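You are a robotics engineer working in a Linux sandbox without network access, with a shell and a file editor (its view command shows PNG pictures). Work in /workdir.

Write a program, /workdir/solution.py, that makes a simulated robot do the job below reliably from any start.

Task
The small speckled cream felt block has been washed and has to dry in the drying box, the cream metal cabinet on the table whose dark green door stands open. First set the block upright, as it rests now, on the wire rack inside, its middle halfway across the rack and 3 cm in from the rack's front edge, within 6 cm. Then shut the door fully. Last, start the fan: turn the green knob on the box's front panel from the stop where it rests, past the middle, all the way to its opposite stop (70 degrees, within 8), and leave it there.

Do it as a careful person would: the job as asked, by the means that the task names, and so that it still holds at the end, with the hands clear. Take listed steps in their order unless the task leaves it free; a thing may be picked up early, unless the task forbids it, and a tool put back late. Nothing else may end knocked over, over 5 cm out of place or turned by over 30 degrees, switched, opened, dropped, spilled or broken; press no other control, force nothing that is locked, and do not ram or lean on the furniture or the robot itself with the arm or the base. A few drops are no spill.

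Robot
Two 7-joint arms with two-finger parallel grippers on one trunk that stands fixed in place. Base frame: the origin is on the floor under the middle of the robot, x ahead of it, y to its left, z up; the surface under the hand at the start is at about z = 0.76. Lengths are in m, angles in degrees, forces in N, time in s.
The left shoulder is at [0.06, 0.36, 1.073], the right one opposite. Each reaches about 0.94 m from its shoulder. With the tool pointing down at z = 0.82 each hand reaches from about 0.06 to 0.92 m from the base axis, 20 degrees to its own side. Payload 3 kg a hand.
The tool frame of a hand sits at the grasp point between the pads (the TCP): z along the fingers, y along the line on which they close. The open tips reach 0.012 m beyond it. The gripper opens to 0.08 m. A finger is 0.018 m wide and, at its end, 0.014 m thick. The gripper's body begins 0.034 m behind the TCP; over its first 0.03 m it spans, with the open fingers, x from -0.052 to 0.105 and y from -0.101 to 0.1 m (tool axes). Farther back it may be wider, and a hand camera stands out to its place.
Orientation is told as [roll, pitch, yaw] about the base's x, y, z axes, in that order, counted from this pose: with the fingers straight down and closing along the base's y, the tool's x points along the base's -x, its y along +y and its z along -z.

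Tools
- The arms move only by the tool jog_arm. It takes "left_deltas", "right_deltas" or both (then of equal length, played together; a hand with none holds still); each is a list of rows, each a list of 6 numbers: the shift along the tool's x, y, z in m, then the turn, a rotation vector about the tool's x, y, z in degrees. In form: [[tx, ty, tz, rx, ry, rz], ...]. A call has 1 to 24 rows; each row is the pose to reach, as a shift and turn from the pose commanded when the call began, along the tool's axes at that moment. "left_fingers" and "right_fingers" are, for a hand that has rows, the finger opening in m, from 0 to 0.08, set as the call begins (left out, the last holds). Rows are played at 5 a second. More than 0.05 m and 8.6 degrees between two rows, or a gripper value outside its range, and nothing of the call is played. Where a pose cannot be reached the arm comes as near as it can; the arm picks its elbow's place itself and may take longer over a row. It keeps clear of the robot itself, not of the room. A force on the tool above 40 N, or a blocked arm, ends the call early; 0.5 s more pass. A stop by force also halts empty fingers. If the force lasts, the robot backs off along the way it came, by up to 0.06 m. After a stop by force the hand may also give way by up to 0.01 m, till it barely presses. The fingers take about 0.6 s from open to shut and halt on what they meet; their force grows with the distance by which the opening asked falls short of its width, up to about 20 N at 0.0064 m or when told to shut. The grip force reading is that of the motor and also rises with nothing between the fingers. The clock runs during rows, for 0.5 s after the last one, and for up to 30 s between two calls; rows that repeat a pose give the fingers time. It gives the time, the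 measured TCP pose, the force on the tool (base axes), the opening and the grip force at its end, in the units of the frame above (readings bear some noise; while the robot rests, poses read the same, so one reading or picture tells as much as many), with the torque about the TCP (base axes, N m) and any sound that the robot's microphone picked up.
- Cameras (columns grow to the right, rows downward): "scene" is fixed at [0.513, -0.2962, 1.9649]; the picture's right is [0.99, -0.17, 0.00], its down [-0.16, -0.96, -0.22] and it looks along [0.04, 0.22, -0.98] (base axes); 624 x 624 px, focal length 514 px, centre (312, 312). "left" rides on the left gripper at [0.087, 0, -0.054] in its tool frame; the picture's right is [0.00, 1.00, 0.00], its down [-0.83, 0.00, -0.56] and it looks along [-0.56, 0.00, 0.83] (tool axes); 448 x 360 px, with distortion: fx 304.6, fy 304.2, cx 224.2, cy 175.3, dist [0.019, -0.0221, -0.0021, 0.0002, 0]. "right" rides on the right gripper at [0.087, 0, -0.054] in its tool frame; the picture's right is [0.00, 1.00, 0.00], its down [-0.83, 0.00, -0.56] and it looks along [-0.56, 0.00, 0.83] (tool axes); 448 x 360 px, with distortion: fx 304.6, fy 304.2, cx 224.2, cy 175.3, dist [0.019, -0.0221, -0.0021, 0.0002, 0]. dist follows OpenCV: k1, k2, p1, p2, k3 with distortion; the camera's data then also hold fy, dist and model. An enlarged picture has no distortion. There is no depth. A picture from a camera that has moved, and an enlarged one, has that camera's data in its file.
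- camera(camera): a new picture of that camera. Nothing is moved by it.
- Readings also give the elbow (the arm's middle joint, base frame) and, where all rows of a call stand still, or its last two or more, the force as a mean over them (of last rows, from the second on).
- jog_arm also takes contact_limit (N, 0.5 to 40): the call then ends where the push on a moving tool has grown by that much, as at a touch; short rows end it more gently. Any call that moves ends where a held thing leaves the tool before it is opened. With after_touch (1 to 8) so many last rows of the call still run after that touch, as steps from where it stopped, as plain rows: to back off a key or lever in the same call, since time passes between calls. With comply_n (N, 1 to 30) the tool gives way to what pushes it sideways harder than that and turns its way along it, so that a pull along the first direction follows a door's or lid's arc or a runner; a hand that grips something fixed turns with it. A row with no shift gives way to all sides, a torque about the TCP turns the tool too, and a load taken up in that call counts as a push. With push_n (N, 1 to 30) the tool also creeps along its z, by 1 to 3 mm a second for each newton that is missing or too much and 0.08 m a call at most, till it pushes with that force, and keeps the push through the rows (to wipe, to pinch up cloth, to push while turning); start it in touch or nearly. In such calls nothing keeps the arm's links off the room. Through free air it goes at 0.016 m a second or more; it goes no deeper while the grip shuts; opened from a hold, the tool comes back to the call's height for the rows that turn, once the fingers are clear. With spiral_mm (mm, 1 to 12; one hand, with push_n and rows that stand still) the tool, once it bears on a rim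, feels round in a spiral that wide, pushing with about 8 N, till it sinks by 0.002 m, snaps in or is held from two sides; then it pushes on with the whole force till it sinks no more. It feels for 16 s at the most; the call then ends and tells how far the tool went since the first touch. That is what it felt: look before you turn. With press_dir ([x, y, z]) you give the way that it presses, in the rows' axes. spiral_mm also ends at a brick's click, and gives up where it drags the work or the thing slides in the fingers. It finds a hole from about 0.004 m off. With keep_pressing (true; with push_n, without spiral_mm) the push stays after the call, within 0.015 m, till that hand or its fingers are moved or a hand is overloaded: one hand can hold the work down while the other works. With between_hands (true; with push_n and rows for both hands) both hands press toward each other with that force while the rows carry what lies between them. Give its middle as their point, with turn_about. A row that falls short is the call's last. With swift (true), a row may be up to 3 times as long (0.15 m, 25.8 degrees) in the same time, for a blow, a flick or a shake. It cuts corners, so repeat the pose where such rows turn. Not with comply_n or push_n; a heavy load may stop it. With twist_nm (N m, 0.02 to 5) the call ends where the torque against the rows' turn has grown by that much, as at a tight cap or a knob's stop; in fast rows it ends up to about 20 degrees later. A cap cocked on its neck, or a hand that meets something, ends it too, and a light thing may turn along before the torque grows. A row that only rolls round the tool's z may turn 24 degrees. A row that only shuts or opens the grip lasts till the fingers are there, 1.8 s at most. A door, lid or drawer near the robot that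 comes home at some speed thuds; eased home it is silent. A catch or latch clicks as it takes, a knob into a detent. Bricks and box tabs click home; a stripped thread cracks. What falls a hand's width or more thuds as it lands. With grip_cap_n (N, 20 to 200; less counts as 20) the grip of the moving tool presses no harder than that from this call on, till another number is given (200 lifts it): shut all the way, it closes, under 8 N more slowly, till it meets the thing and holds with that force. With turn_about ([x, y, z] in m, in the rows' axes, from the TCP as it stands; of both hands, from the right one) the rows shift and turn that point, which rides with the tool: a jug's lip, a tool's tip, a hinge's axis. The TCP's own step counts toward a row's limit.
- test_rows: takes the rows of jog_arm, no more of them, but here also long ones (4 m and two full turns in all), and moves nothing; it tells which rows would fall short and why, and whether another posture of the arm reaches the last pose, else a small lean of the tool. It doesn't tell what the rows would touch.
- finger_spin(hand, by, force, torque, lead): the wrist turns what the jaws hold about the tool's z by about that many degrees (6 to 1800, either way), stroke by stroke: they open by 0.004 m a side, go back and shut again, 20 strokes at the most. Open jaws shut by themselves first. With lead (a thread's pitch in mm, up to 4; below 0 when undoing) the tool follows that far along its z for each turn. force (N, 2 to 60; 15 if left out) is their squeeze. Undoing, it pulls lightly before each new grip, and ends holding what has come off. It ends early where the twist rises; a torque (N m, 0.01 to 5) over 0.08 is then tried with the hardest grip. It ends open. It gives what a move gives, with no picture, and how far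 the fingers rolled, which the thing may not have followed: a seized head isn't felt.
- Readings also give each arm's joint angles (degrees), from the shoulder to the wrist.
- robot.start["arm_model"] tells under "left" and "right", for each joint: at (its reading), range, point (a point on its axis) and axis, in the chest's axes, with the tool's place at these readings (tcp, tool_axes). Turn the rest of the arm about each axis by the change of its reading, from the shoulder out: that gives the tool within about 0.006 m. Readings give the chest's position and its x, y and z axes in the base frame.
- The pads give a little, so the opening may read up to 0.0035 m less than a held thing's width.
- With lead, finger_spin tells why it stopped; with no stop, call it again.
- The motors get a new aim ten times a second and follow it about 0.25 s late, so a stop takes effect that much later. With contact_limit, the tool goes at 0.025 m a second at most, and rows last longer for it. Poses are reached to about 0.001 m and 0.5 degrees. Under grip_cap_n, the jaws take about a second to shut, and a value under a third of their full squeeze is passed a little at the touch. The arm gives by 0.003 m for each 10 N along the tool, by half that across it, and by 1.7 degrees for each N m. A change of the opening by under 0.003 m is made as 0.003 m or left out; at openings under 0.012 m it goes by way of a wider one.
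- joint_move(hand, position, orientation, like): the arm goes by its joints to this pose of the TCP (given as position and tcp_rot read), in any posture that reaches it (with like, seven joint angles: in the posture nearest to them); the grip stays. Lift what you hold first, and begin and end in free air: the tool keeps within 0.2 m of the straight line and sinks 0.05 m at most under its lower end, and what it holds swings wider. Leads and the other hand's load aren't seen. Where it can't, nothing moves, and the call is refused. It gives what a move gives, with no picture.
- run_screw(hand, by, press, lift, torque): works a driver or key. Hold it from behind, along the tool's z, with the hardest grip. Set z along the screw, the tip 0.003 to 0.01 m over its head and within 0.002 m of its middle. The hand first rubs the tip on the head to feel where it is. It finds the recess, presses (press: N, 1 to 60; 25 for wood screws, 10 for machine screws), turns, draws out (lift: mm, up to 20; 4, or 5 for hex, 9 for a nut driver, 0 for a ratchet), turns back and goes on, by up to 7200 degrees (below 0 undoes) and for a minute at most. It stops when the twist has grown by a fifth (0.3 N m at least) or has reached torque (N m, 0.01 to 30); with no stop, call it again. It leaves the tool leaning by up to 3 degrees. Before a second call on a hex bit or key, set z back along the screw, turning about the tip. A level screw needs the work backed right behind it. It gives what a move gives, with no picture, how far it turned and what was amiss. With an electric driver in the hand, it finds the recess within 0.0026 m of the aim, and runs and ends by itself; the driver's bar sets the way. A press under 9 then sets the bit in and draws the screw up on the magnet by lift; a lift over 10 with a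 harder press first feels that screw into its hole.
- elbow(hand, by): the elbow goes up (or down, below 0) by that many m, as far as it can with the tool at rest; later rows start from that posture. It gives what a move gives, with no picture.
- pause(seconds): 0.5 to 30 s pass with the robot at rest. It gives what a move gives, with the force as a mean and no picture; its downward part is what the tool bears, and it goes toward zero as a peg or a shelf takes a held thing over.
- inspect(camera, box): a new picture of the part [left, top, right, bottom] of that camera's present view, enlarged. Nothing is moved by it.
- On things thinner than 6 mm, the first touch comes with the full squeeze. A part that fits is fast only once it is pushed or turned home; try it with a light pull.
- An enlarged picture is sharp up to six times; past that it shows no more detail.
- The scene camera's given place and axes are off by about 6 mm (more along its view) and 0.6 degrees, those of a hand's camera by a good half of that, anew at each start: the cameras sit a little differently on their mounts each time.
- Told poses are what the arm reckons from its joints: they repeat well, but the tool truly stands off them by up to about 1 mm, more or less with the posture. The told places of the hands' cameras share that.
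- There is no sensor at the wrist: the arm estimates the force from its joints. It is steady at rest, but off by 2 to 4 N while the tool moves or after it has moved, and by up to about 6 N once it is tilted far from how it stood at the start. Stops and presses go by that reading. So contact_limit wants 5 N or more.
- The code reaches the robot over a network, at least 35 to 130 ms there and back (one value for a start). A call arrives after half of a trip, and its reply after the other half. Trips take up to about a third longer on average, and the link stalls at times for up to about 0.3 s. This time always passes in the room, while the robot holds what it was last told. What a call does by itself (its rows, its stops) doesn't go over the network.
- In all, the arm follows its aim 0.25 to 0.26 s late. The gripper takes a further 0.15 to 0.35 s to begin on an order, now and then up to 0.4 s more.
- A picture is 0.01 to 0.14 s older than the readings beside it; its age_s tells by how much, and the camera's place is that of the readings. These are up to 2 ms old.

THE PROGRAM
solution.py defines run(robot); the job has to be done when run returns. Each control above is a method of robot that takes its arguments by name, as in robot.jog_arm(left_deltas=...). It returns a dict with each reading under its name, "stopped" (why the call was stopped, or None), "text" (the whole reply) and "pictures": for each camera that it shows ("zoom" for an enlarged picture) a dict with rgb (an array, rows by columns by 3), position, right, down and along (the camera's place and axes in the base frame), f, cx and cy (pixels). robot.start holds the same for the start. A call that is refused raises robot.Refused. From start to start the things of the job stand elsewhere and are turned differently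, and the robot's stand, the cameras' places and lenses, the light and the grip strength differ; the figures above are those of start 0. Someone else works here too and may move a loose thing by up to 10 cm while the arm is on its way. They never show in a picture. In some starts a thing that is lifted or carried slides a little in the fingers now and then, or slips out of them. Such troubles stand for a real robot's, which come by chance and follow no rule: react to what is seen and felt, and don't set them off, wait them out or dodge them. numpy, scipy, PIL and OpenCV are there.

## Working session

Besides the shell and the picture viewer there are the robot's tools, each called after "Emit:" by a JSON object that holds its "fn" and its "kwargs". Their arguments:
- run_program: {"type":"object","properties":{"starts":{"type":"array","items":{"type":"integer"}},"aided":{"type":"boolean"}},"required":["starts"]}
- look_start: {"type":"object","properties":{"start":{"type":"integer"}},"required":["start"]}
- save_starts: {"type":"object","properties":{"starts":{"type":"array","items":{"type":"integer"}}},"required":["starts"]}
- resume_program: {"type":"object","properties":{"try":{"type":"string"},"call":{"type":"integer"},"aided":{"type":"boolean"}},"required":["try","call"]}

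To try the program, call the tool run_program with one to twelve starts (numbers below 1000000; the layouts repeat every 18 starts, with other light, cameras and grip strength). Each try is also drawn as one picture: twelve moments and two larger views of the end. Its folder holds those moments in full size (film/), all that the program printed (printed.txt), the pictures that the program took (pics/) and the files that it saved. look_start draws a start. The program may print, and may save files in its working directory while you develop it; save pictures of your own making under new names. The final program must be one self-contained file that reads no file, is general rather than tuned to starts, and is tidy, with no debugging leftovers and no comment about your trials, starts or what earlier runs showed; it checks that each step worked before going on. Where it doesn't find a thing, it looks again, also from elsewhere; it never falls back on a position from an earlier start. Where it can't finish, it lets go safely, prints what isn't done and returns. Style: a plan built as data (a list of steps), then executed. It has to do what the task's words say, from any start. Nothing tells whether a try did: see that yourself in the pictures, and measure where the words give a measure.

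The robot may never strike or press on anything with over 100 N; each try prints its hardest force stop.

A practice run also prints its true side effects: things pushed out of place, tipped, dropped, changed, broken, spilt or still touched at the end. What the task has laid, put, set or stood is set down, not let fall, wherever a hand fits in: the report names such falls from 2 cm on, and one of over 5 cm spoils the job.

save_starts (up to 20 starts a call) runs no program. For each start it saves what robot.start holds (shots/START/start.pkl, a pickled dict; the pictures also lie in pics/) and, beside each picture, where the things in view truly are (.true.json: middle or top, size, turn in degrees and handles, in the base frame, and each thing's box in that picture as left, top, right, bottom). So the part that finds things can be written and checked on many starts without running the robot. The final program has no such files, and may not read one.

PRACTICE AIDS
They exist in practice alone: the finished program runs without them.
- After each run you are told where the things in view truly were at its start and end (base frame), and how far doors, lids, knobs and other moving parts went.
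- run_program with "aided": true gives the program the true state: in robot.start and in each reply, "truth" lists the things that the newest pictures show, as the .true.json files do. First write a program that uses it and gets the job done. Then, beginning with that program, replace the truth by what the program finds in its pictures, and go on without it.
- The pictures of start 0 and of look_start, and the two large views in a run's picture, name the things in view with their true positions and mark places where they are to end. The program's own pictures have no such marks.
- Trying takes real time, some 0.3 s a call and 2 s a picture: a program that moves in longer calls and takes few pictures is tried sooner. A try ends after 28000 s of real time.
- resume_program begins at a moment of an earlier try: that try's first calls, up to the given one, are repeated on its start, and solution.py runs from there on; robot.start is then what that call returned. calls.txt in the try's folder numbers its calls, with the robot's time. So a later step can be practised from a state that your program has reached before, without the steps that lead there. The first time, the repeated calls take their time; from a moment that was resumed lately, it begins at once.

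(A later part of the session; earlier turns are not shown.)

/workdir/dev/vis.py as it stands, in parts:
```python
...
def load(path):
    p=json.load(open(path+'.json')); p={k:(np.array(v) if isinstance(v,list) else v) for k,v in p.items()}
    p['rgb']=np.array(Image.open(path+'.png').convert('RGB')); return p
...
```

View /tmp/m.png

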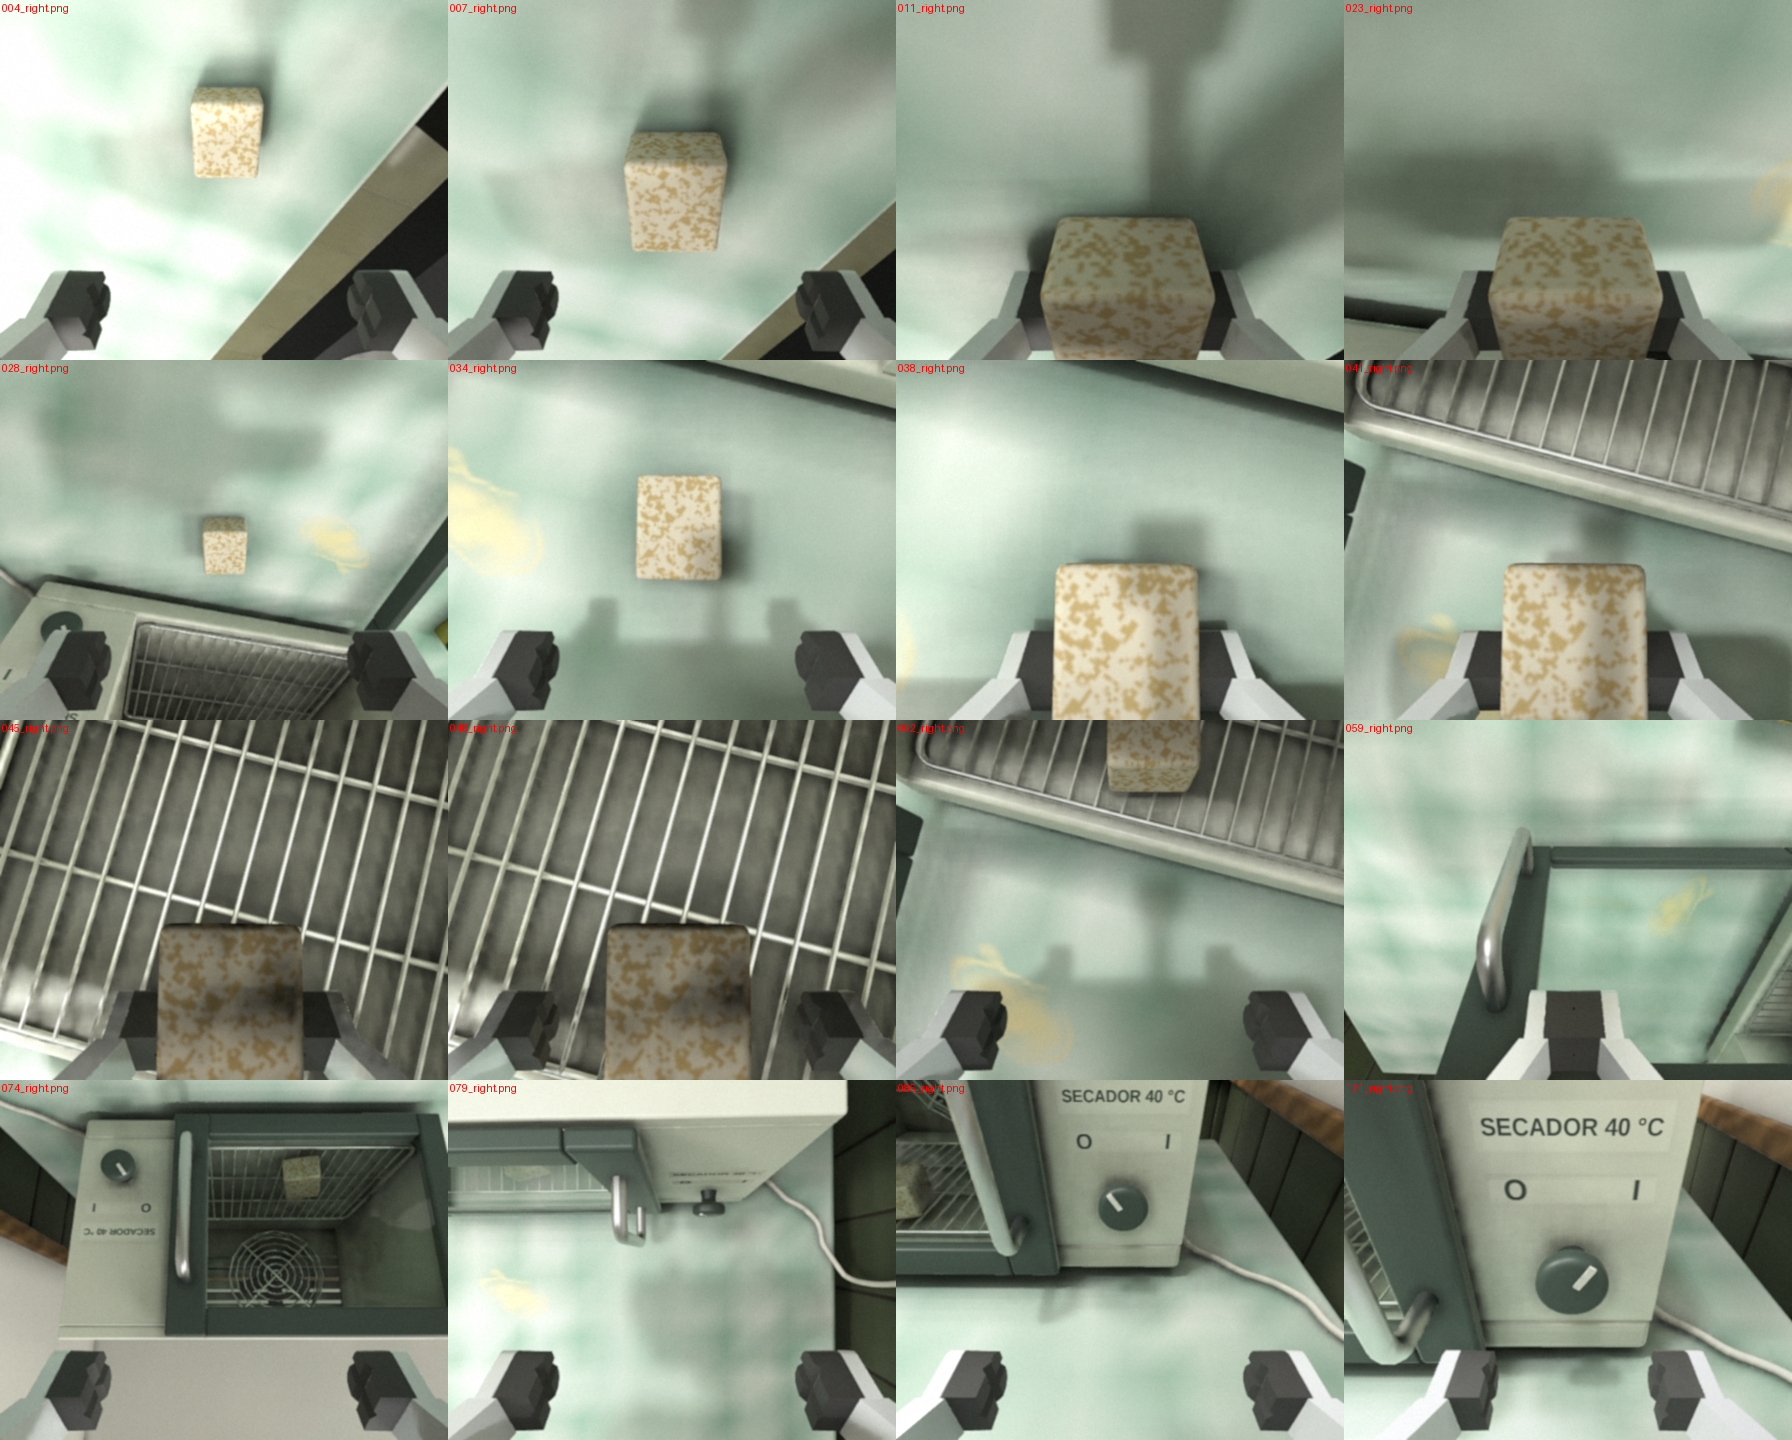

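```bash
cd /workdir; python3 - <<'E'
import pickle,numpy as np
np.set_printoptions(precision=3,suppress=True,linewidth=200)
for s in range(18):
    d=pickle.load(open(f'shots/{s}/start.pkl','rb'))
    print(s,d['left_position'],d['left_tcp_rot'],d['left_joint angles'],'|',d['right_position'],d['right_tcp_rot'],d['right_joint angles'],d['pictures']['scene']['f'],d['pictures']['scene']['position'], d['pictures']['right']['f'])
print(d.keys()); print(d['arm_model']['right']['range'],d['arm_model']['left']['range'])
print(d['pictures']['right'].keys(), type(d['pictures']['right']['position']))
E
cat runs/005_start5/printed.txt | cut -c1-230 | head -70
```

```text
0 [0.5636, 0.1537, 1.1026] [0.0, 0.0, 0.0] [16.9, -1.9, 5.3, 116.1, 0.2, 65.8, 22.1] | [0.4428, -0.2752, 1.0264] [0.0, 0.0, 0.0] [6.2, -24.3, 6.2, 150.5, 3.2, 53.6, 10.0] 513.8 [ 0.513 -0.296  1.965] 304.6
1 [0.3321, 0.0487, 1.1174] [-0.1, -0.1, 0.0] [40.2, -25.8, 7.7, 137.8, 3.6, 67.7, 45.7] | [0.5676, -0.3955, 1.1256] [0.0, 0.0, 0.0] [-2.9, -8.7, -1.1, 120.4, -0.2, 68.3, -3.9] 667.0 [ 0.438 -0.284  1.908] 304.6
2 [0.5653, 0.0987, 1.0746] [0.0, 0.0, 0.2] [21.5, 3.5, 5.9, 113.7, -0.4, 62.8, 27.8] | [0.3828, -0.3932, 1.1176] [0.0, 0.0, 0.0] [-4.3, -42.9, -1.3, 150.3, -1.0, 72.6, -5.0] 637.1 [ 0.157 -0.42   2.223] 304.6
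3 [0.5497, 0.0455, 1.1195] [0.0, 0.1, 0.0] [24.8, 4.2, 8.1, 106.1, -0.6, 69.8, 33.2] | [0.4112, -0.4328, 1.0758] [0.0, 0.1, 0.1] [-11.2, -34.2, -0.5, 150.8, -0.3, 63.5, -11.6] 511.3 [ 0.341 -0.367  1.93 ] 304.6
4 [0.4072, 0.0551, 1.0807] [-0.1, -0.1, 0.1] [31.8, -15.3, 9.0, 133.8, 2.7, 61.3, 39.2] | [0.4577, -0.3241, 1.0949] [0.2, 0.0, -0.1] [-0.2, -27.3, 4.8, 142.5, 2.6, 64.8, 3.0] 471.6 [0.777 0.083 1.958] 304.6
5 [0.5618, 0.1403, 1.0771] [0.0, 0.0, 0.0] [18.4, -0.2, 5.2, 117.8, 0.0, 62.4, 23.6] | [0.5639, -0.3245, 1.0192] [0.0, 0.0, -0.1] [2.1, -3.7, 1.9, 131.0, 0.2, 52.6, 4.0] 521.7 [ 0.437 -0.345  1.861] 304.6
6 [0.5553, -0.0281, 1.0853] [0.0, 0.0, -0.1] [33.3, 13.7, 5.3, 98.5, -1.3, 67.9, 38.9] | [0.4451, -0.5181, 1.0968] [0.0, 0.1, 0.0] [-21.2, -24.1, -1.0, 139.6, -0.5, 64.5, -21.9] 509.4 [ 0.296 -0.11   1.88 ] 304.6
7 [0.6459, -0.0476, 1.0173] [0.0, 0.0, 0.0] [30.0, 32.6, 6.4, 80.0, -3.7, 67.5, 36.8] | [0.422, -0.3835, 1.1107] [0.0, 0.0, 0.0] [-2.9, -34.9, -0.7, 146.1, -0.4, 68.9, -3.3] 681.9 [ 0.726 -0.053  2.008] 304.6
8 [0.5713, 0.1395, 1.106] [0.0, 0.0, 0.0] [18.3, 0.2, 5.0, 113.1, 0.0, 66.7, 23.4] | [0.5562, -0.3206, 1.0204] [0.0, 0.0, -0.3] [1.4, -5.0, 3.1, 132.4, 0.3, 52.6, 4.6] 738.5 [0.321 0.08  1.932] 304.6
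9 [0.4058, -0.0622, 1.0846] [0.0, 0.0, 0.0] [43.6, -0.9, 7.0, 117.6, 0.1, 63.3, 50.6] | [0.3586, -0.3776, 1.0752] [0.0, 0.0, 0.0] [-1.0, -47.4, -2.1, 159.1, -1.7, 68.3, -1.8] 857.2 [ 0.196 -0.239  2.215] 304.6
10 [0.5217, 0.0915, 1.0433] [0.0, -0.1, 0.0] [22.4, -0.7, 7.7, 123.7, 0.1, 56.9, 30.1] | [0.4701, -0.4099, 1.0249] [0.0, 0.1, 0.0] [-7.6, -20.0, 0.6, 147.1, 0.3, 52.9, -7.2] 584.1 [0.495 0.156 1.945] 304.6
11 [0.5241, 0.1226, 1.1122] [0.0, -0.1, -0.1] [21.5, -6.2, 5.4, 119.6, 0.6, 66.5, 26.5] | [0.5444, -0.4144, 1.0338] [0.0, 0.0, 0.0] [-7.2, -7.7, 0.8, 133.3, 0.1, 54.4, -6.5] 857.2 [0.302 0.141 2.24 ] 304.6
12 [0.4078, -0.0458, 1.0483] [0.0, 0.0, 0.0] [42.3, -0.9, 7.1, 123.1, 0.1, 57.8, 49.3] | [0.3867, -0.3988, 1.0452] [0.0, 0.0, 0.0] [-9.4, -38.7, 2.6, 158.4, 1.9, 60.3, -8.3] 629.8 [ 0.348 -0.533  2.295] 304.6
13 [0.5662, -0.026, 1.0951] [0.0, 0.0, 0.0] [30.2, 14.8, 8.0, 95.6, -2.2, 69.7, 38.7] | [0.4166, -0.5494, 1.1258] [0.0, 0.1, 0.0] [-26.0, -27.4, -1.7, 138.1, -0.8, 69.5, -27.2] 563.4 [ 0.317 -0.2    1.89 ] 304.6
14 [0.4081, 0.0481, 1.054] [0.0, -0.1, 0.0] [35.1, -12.7, 6.6, 135.4, 1.7, 57.1, 40.6] | [0.4474, -0.3607, 1.1153] [0.0, 0.1, 0.0] [-0.4, -30.2, 0.3, 141.9, 0.1, 68.4, -0.2] 479.7 [0.695 0.021 1.988] 304.6
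15 [0.5997, 0.1678, 1.1196] [0.0, 0.0, -0.1] [13.3, 2.6, 6.4, 108.1, -0.3, 69.3, 19.7] | [0.4717, -0.3654, 1.0526] [0.0, -0.1, 0.0] [-1.4, -22.5, 0.7, 145.0, 0.3, 57.3, -1.0] 528.2 [0.461 0.104 1.983] 304.6
16 [0.4851, -0.0103, 1.0463] [0.0, 0.0, 0.0] [34.1, 4.1, 7.1, 117.2, -0.6, 58.8, 41.5] | [0.401, -0.4288, 1.0502] [0.0, 0.0, 0.0] [-10.8, -35.0, -0.6, 155.3, -0.4, 59.7, -11.0] 708.2 [ 0.859 -0.245  1.842] 304.6
17 [0.5313, -0.0279, 1.0369] [0.0, 0.0, 0.0] [34.6, 12.4, 5.1, 107.5, -1.2, 60.1, 40.2] | [0.4197, -0.5243, 1.0271] [0.0, 0.1, 0.0] [-26.3, -23.5, 1.7, 149.9, 0.8, 53.6, -25.2] 564.0 [ 0.483 -0.546  1.893] 304.6
dict_keys(['stopped', 'text', 'time_s', 'left_position', 'left_tcp_rot', 'left_force', 'left_wrist_torque', 'left_opening', 'left_finger_force', 'left_joint angles', 'left_elbow', 'right_position', 'right_tcp_rot', 'right_force', 'right_wrist_torque', 'right_opening', 'right_finger_force', 'right_joint angles', 'right_elbow', 'chest position', 'chest axes', 'pictures', 'arm_model'])
[[-164.0, 164.0], [-99.0, 99.0], [-164.0, 164.0], [6.0, 174.0], [-164.0, 164.0], [-33.0, 179.0], [-209.0, 119.0]] [[-164.0, 164.0], [-99.0, 99.0], [-164.0, 164.0], [6.0, 174.0], [-164.0, 164.0], [-33.0, 179.0], [-209.0, 119.0]]
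dict_keys(['position', 'right', 'down', 'along', 'f', 'cx', 'cy', 'fy', 'dist', 'model', 'age_s', 'rgb']) <class 'numpy.ndarray'>
park     t=3.0 left [0.3  0.5  1.15] err [-0.6 -0.2  0.1] 0.1 [ -2 -57 -20 150 -17  85 -12] F [-0.3, -0.5, -1.2] T [0.04, -0.01, 0.0] op 0.08 0.1 
hover    t=8.0 right [0.417 0.081 0.894] err [-0.6  0.9  0.3] 0.2 [ 31  19  20 123 -11  39 -56] F [-0.7, 0.3, 1.7] T [0.26, -0.1, 0.12] op 0.08 0.0 
{'name': 'felt block', 'centre': [0.417, 0.081, 0.774], 'size': [0.05, 0.04, 0.028], 'yaw': -66.0, 'tilt': 0, 'foot_top_z': [0.76, 0.788]} [0.417 0.081 0.774]
near     t=9.3 right [0.417 0.081 0.834] err [ 0.   0.4 -0.5] 0.2 [ 32  26  18 123 -15  33 -52] F [0.1, 1.5, 1.3] T [0.0, 0.1, -0.05] op 0.08 0.1 
down     t=11.1 right [0.417 0.081 0.777] err [0.2 0.6 0. ] 0.2 [ 35  34  15 121 -19  27 -50] F [0.3, 0.9, 0.8] T [0.21, 0.01, 0.04] op 0.08 0.2 
grip     t=13.1 right [0.417 0.081 0.777] err [0.1 0.5 0. ] 0.2 [ 35  34  15 121 -19  27 -50] F [0.3, 0.8, 0.3] T [0.2, 0.03, 0.05] op 0.0394 34.1 
lift     t=14.5 right [0.417 0.081 0.809] err [-0.1  0.2  0.4] 0.2 [ 33  30  17 122 -17  30 -51] F [0.5, 0.5, -0.9] T [0.09, 0.1, -0.03] op 0.0394 34.1 
ferry    t=16.4 right [0.434 0.094 0.809] err [0.2 0.  0.3] 0.3 [ 40  31  10 118 -10  32 -17] F [-0.4, 0.5, 0.7] T [0.17, -0.05, 0.01] op 0.0394 33.7 
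ferry    t=18.2 right [0.452 0.107 0.81 ] err [ 0.2  0.4 -0.1] 0.2 [ 49  33   1 113   0  33  17] F [-1.2, 0.3, -1.0] T [0.05, -0.15, 0.07] op 0.0394 34.5 
ferry    t=20.1 right [0.466 0.089 0.81 ] err [-0.7  0.2 -0.5] 0.3 [ 54  33  -6 115   6  33  44] F [0.1, 2.0, 0.1] T [0.07, 0.2, 0.07] op 0.0394 34.0 
ferry    t=22.0 right [ 0.466 -0.086  0.81 ] err [ 0.1 -0.   0. ] 0.3 [ 42  20  -7 139   6  22  29] F [-0.7, 2.0, 0.0] T [-0.07, 0.03, 0.04] op 0.0394 33.6 
ferry    t=23.8 right [ 0.492 -0.234  0.81 ] err [ 0.  -0.4 -0.2] 0.1 [ 27  16 -10 146   8  18  10] F [-1.6, 1.3, -1.0] T [0.1, -0.05, -0.01] op 0.0394 33.8 
ferry    t=25.7 right [ 0.654 -0.239  0.81 ] err [ 0.8 -0.   0.5] 0.2 [ 21  33  -9 114   9  34   0] F [-2.3, 1.4, 0.8] T [0.01, -0.26, 0.02] op 0.0394 33.9 
ferry    t=27.2 right [ 0.771 -0.232  0.81 ] err [0.2 0.1 0.4] 0.3 [15 50 -6 82  7 48 -8] F [-0.8, 0.9, 0.4] T [0.05, 0.05, -0.12] op 0.0394 34.1 
set      t=29.7 right [ 0.771 -0.232  0.775] err [0.1 0.7 2.3] 0.4 [15 54 -6 81  7 46 -8] F [-0.2, 0.7, 2.9] T [0.14, -0.01, 0.17] op 0.0394 34.1 ["stopped in row 4 (right hand): the force on the tool changed by as much as was ask
grip     t=31.0 right [ 0.771 -0.231  0.777] err [ 0.  -0.1 -0.1] 0.0 [15 54 -6 81  7 46 -8] F [-0.4, 0.7, 2.3] T [0.16, -0.02, 0.14] op 0.0796 0.0 
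up       t=33.2 right [ 0.686 -0.252  0.96 ] err [-0.3 -0.7 -1.3] 0.0 [ 17  22  -8 106   4  52  -8] F [0.1, 1.3, -1.0] T [0.11, 0.1, 0.01] op 0.0796 0.1 
{'name': 'felt block', 'centre': [0.77, -0.231, 0.774], 'size': [0.05, 0.04, 0.028], 'yaw': -166.0, 'tilt': 0, 'foot_top_z': [0.76, 0.788]}
place posture [  -0.   68.   18.   64.  -36.   13. -161.] 8.330545986876092e-14
posture [  10.   49.   -0.   96.  -41.   -6. -143.] 3.957776684840289e-07
posture [   5.   45.   -2.  105.  -44.  -12. -145.] 3.755611875304624e-08
posture [  10.   53.   -8.  101.  -40.  -17. -145.] 7.914794662974489e-08
posture [  13.   39.  -12.  117.  -41.  -20. -144.] 7.307884196481956e-08
up       t=35.3 right [ 0.671 -0.264  0.956] err [ 0.2  0.  -0.3] 0.5 [ 16  20  -8 110   4  50  -9] F [0.4, 1.1, -0.4] T [0.15, -0.02, 0.05] op 0.0796 0.1 
roll     t=40.8 right [ 0.671 -0.264  1.056] err [ 0.3 -0.1 -0.5] 0.6 [   4   13    6  104   -2   63 -151] F [-0.4, 0.8, 0.5] T [0.11, -0.01, -0.09] op 0.0796 0.1 
like [  13.   39.  -12.  117.  -41.  -20. -144.]
jmove    t=43.5 right [ 0.721 -0.244  0.836] err [ 0.   0.6 -0.8] 0.2 [  12   39  -11  117  -40  -19 -146] F [0.2, -0.6, 0.4] T [0.26, 0.13, 0.04] op 0.0796 0.1 
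in       t=45.4 right [ 0.762 -0.233  0.778] err [-0.1 -1.2  0.8] 0.1 [  10   52   -8  104  -39  -18 -146] F [-0.9, 0.1, -0.1] T [0.22, 0.02, 0.05] op 0.0796 0.0 
grip     t=47.1 right [ 0.762 -0.233  0.778] err [-0.1 -1.1  0.8] 0.1 [  10   52   -8  104  -39  -18 -146] F [-1.3, 0.2, -0.5] T [0.24, -0.09, -0.03] op 0.0394 33.6 
mouth    t=48.7 right [ 0.771 -0.216  0.833] err [-0.5 -1.1  0.9] 0.1 [   7   45   -2  105  -43  -11 -144] F [-0.5, -0.9, 0.4] T [0.35, -0.13, -0.02] op 0.0394 33.9 
mouth    t=50.0 right [ 0.796 -0.164  0.833] err [-0.3 -0.6  1.1] 0.0 [   9   49    0   96  -42   -5 -143] F [0.5, -0.1, 0.1] T [0.34, -0.03, -0.16] op 0.0394 33.5 
insert   t=51.4 right [ 0.848 -0.164  0.832] err [-0.5 -0.9  1. ] 0.2 [   2   57   11   82  -40    3 -151] F [-0.7, 0.2, 0.2] T [0.27, -0.2, -0.13] op 0.0394 33.7 
insert   t=52.9 right [ 0.9   -0.164  0.831] err [ 0.2 -0.8  0.1] 0.1 [  -1   68   19   64  -37   13 -161] F [0.0, 0.8, 0.5] T [0.06, 0.1, -0.27] op 0.0394 33.5 
place    t=54.8 right [ 0.9   -0.164  0.815] err [ 0.4 -0.5  5.8] 0.0 [   0   70   18   62  -38   13 -161] F [0.2, -1.1, 2.6] T [0.36, 0.18, 0.11] op 0.0394 34.6 ["stopped in row 4 (right hand): the force on the tool changed by as
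grip     t=56.0 right [ 0.9   -0.164  0.821] err [ 0.  -0.1 -0.1] 0.1 [   0   70   18   62  -38   13 -161] F [0.4, -1.0, 1.9] T [0.35, 0.19, 0.1] op 0.0796 0.1 
out      t=57.6 right [ 0.84  -0.173  0.848] err [-0.3 -0.8  0.3] 0.2 [   0   54   11   86  -42    3 -149] F [1.5, 1.4, 0.5] T [0.23, 0.16, -0.09] op 0.0796 0.1 
out      t=58.9 right [ 0.786 -0.182  0.86 ] err [ 0.3 -0.9  0.4] 0.2 [   6   44    3  101  -46   -5 -141] F [1.0, 0.8, 0.4] T [0.12, -0.01, 0.01] op 0.0796 0.1 
{'name': 'felt block', 'centre': [0.908, -0.162, 0.816], 'size': [0.05, 0.04, 0.028], 'yaw': -165.0, 'tilt': 0, 'foot_top_z': [0.802, 0.83]}
out      t=60.5 right [ 0.719 -0.215  0.927] err [-0.9  1.1 -0.7] 0.1 [   2   27    3  119  -49   -7 -140] F [1.7, 0.1, 0.7] T [0.3, 0.19, -0.08] op 0.0796 0.0 
out      t=62.0 right [ 0.67  -0.232  1.012] err [-0.9 -0.4 -1.2] 0.1 [ -32   12   39  132  -36    0 -155] F [1.1, 0.1, -0.7] T [0.27, 0.04, -0.06] op 0.0796 0.1 
out      t=63.6 right [ 0.646 -0.232  1.09 ] err [-1.1  0.5 -0.4] 0.1 [ -52   -8   67  134   34   12 -209] F [1.0, 0.6, -0.4] T [0.29, 0.03, -0.11] op 0.0796 0.1 
like [ 68.  27. -45.  88.  20.  73. 108.]
jmove    t=72.0 right [ 0.625 -0.006  1.08 ] err [ 0.1 -0.2  0. ] 0.2 [ 66  26 -42  88  18  72 110] F [0.2, 0.7, 0.0] T [0.18, -0.02, 0.03] op 0.0796 0.1 
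door0    t=74.0 right [ 0.625 -0.006  0.985] err [ 0.5  0.2 -0.2] 0.4 [ 65  31 -40  96  22  61 106] F [-1.3, 0.3, 1.3] T [0.03, -0.1, 0.08] op 0.0 26.6 
door     t=76.2 right [ 0.638 -0.104  0.985] err [ 0.8  0.  -0.3] 0.4 [ 64  26 -42 105  10  57  87] F [-0.1, 1.4, -0.7] T [-0.07, 0.11, 0.09] op 0.0 26.7 
63.9
door     t=78.3 right [ 0.679 -0.176  0.985] err [0.3 0.5 0.8] 0.3 [ 62  25 -45 110   0  44  66] F [-0.1, 1.5, -0.4] T [0.21, 0.02, -0.08] op 0.0 26.8 
42.2
door     t=80.3 right [ 0.744 -0.227  0.985] err [0.8 0.4 0.6] 0.5 [ 50  28 -40 110  -2  25  42] F [-0.8, 1.1, 0.1] T [0.13, 0.02, 0.03] op 0.0 27.3 
19.2
door     t=82.3 right [ 0.805 -0.249  0.985] err [1.4 1.  0.6] 0.4 [ 32  32 -25 104   2  12  20] F [-0.5, 0.7, 0.3] T [0.18, 0.01, -0.11] op 0.0 26.8 
4.1
door     t=84.3 right [ 0.82  -0.251  0.985] err [0.6 0.8 0.4] 0.1 [ 26  33 -19 102   3   9  13] F [-0.3, -0.4, 0.3] T [0.4, -0.01, -0.03] op 0.0 26.5 ['heard: click']
-0.0
shut     t=86.4 right [ 0.843 -0.252  0.985] err [-11.3   1.7   1.8] 1.4 [ 23  35 -16  99   4   9  10] F [-3.4, -0.1, 1.7] T [0.34, -0.08, -0.07] op 0.0 27.3 ["stopped in row 6 (right hand): the force on the tool changed by as muc
{'name': 'drying box door', 'centre': [0.851, -0.176, 0.887], 'handles': [[0.81, -0.286, 0.887]], 'moves': 'turns', 'axis': [0.0, 0.0, -1.0], 'pivot': [0.846, -0.032, 0.776], 'now': -0.0, 'shut_open': [0.0, 110.0]}
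back     t=88.4 right [ 0.681 -0.252  1.02 ] err [ 0.4 -0.4 -3.1] 0.5 [ 52  12 -43 133  -7  -2  19] F [1.9, 0.2, 0.3] T [0.38, 0.18, -0.18] op 0.0796 0.0 
{'name': 'drying box door', 'centre': [0.851, -0.176, 0.887], 'handles': [[0.81, -0.286, 0.887]], 'moves': 'turns', 'axis': [0.0, 0.0, -1.0], 'pivot': [0.846, -0.032, 0.776], 'now': -0.0, 'shut_open': [0.0, 110.0]}
look     t=93.1 left [0.746 0.218 1.06 ] err [-0.3 -0.1  0.2] 0.4 [ 28  30 -28  83  35  72 -98] F [0.7, -0.8, 1.0] T [0.06, 0.05, 0.26] op 0.08 0.1 
```

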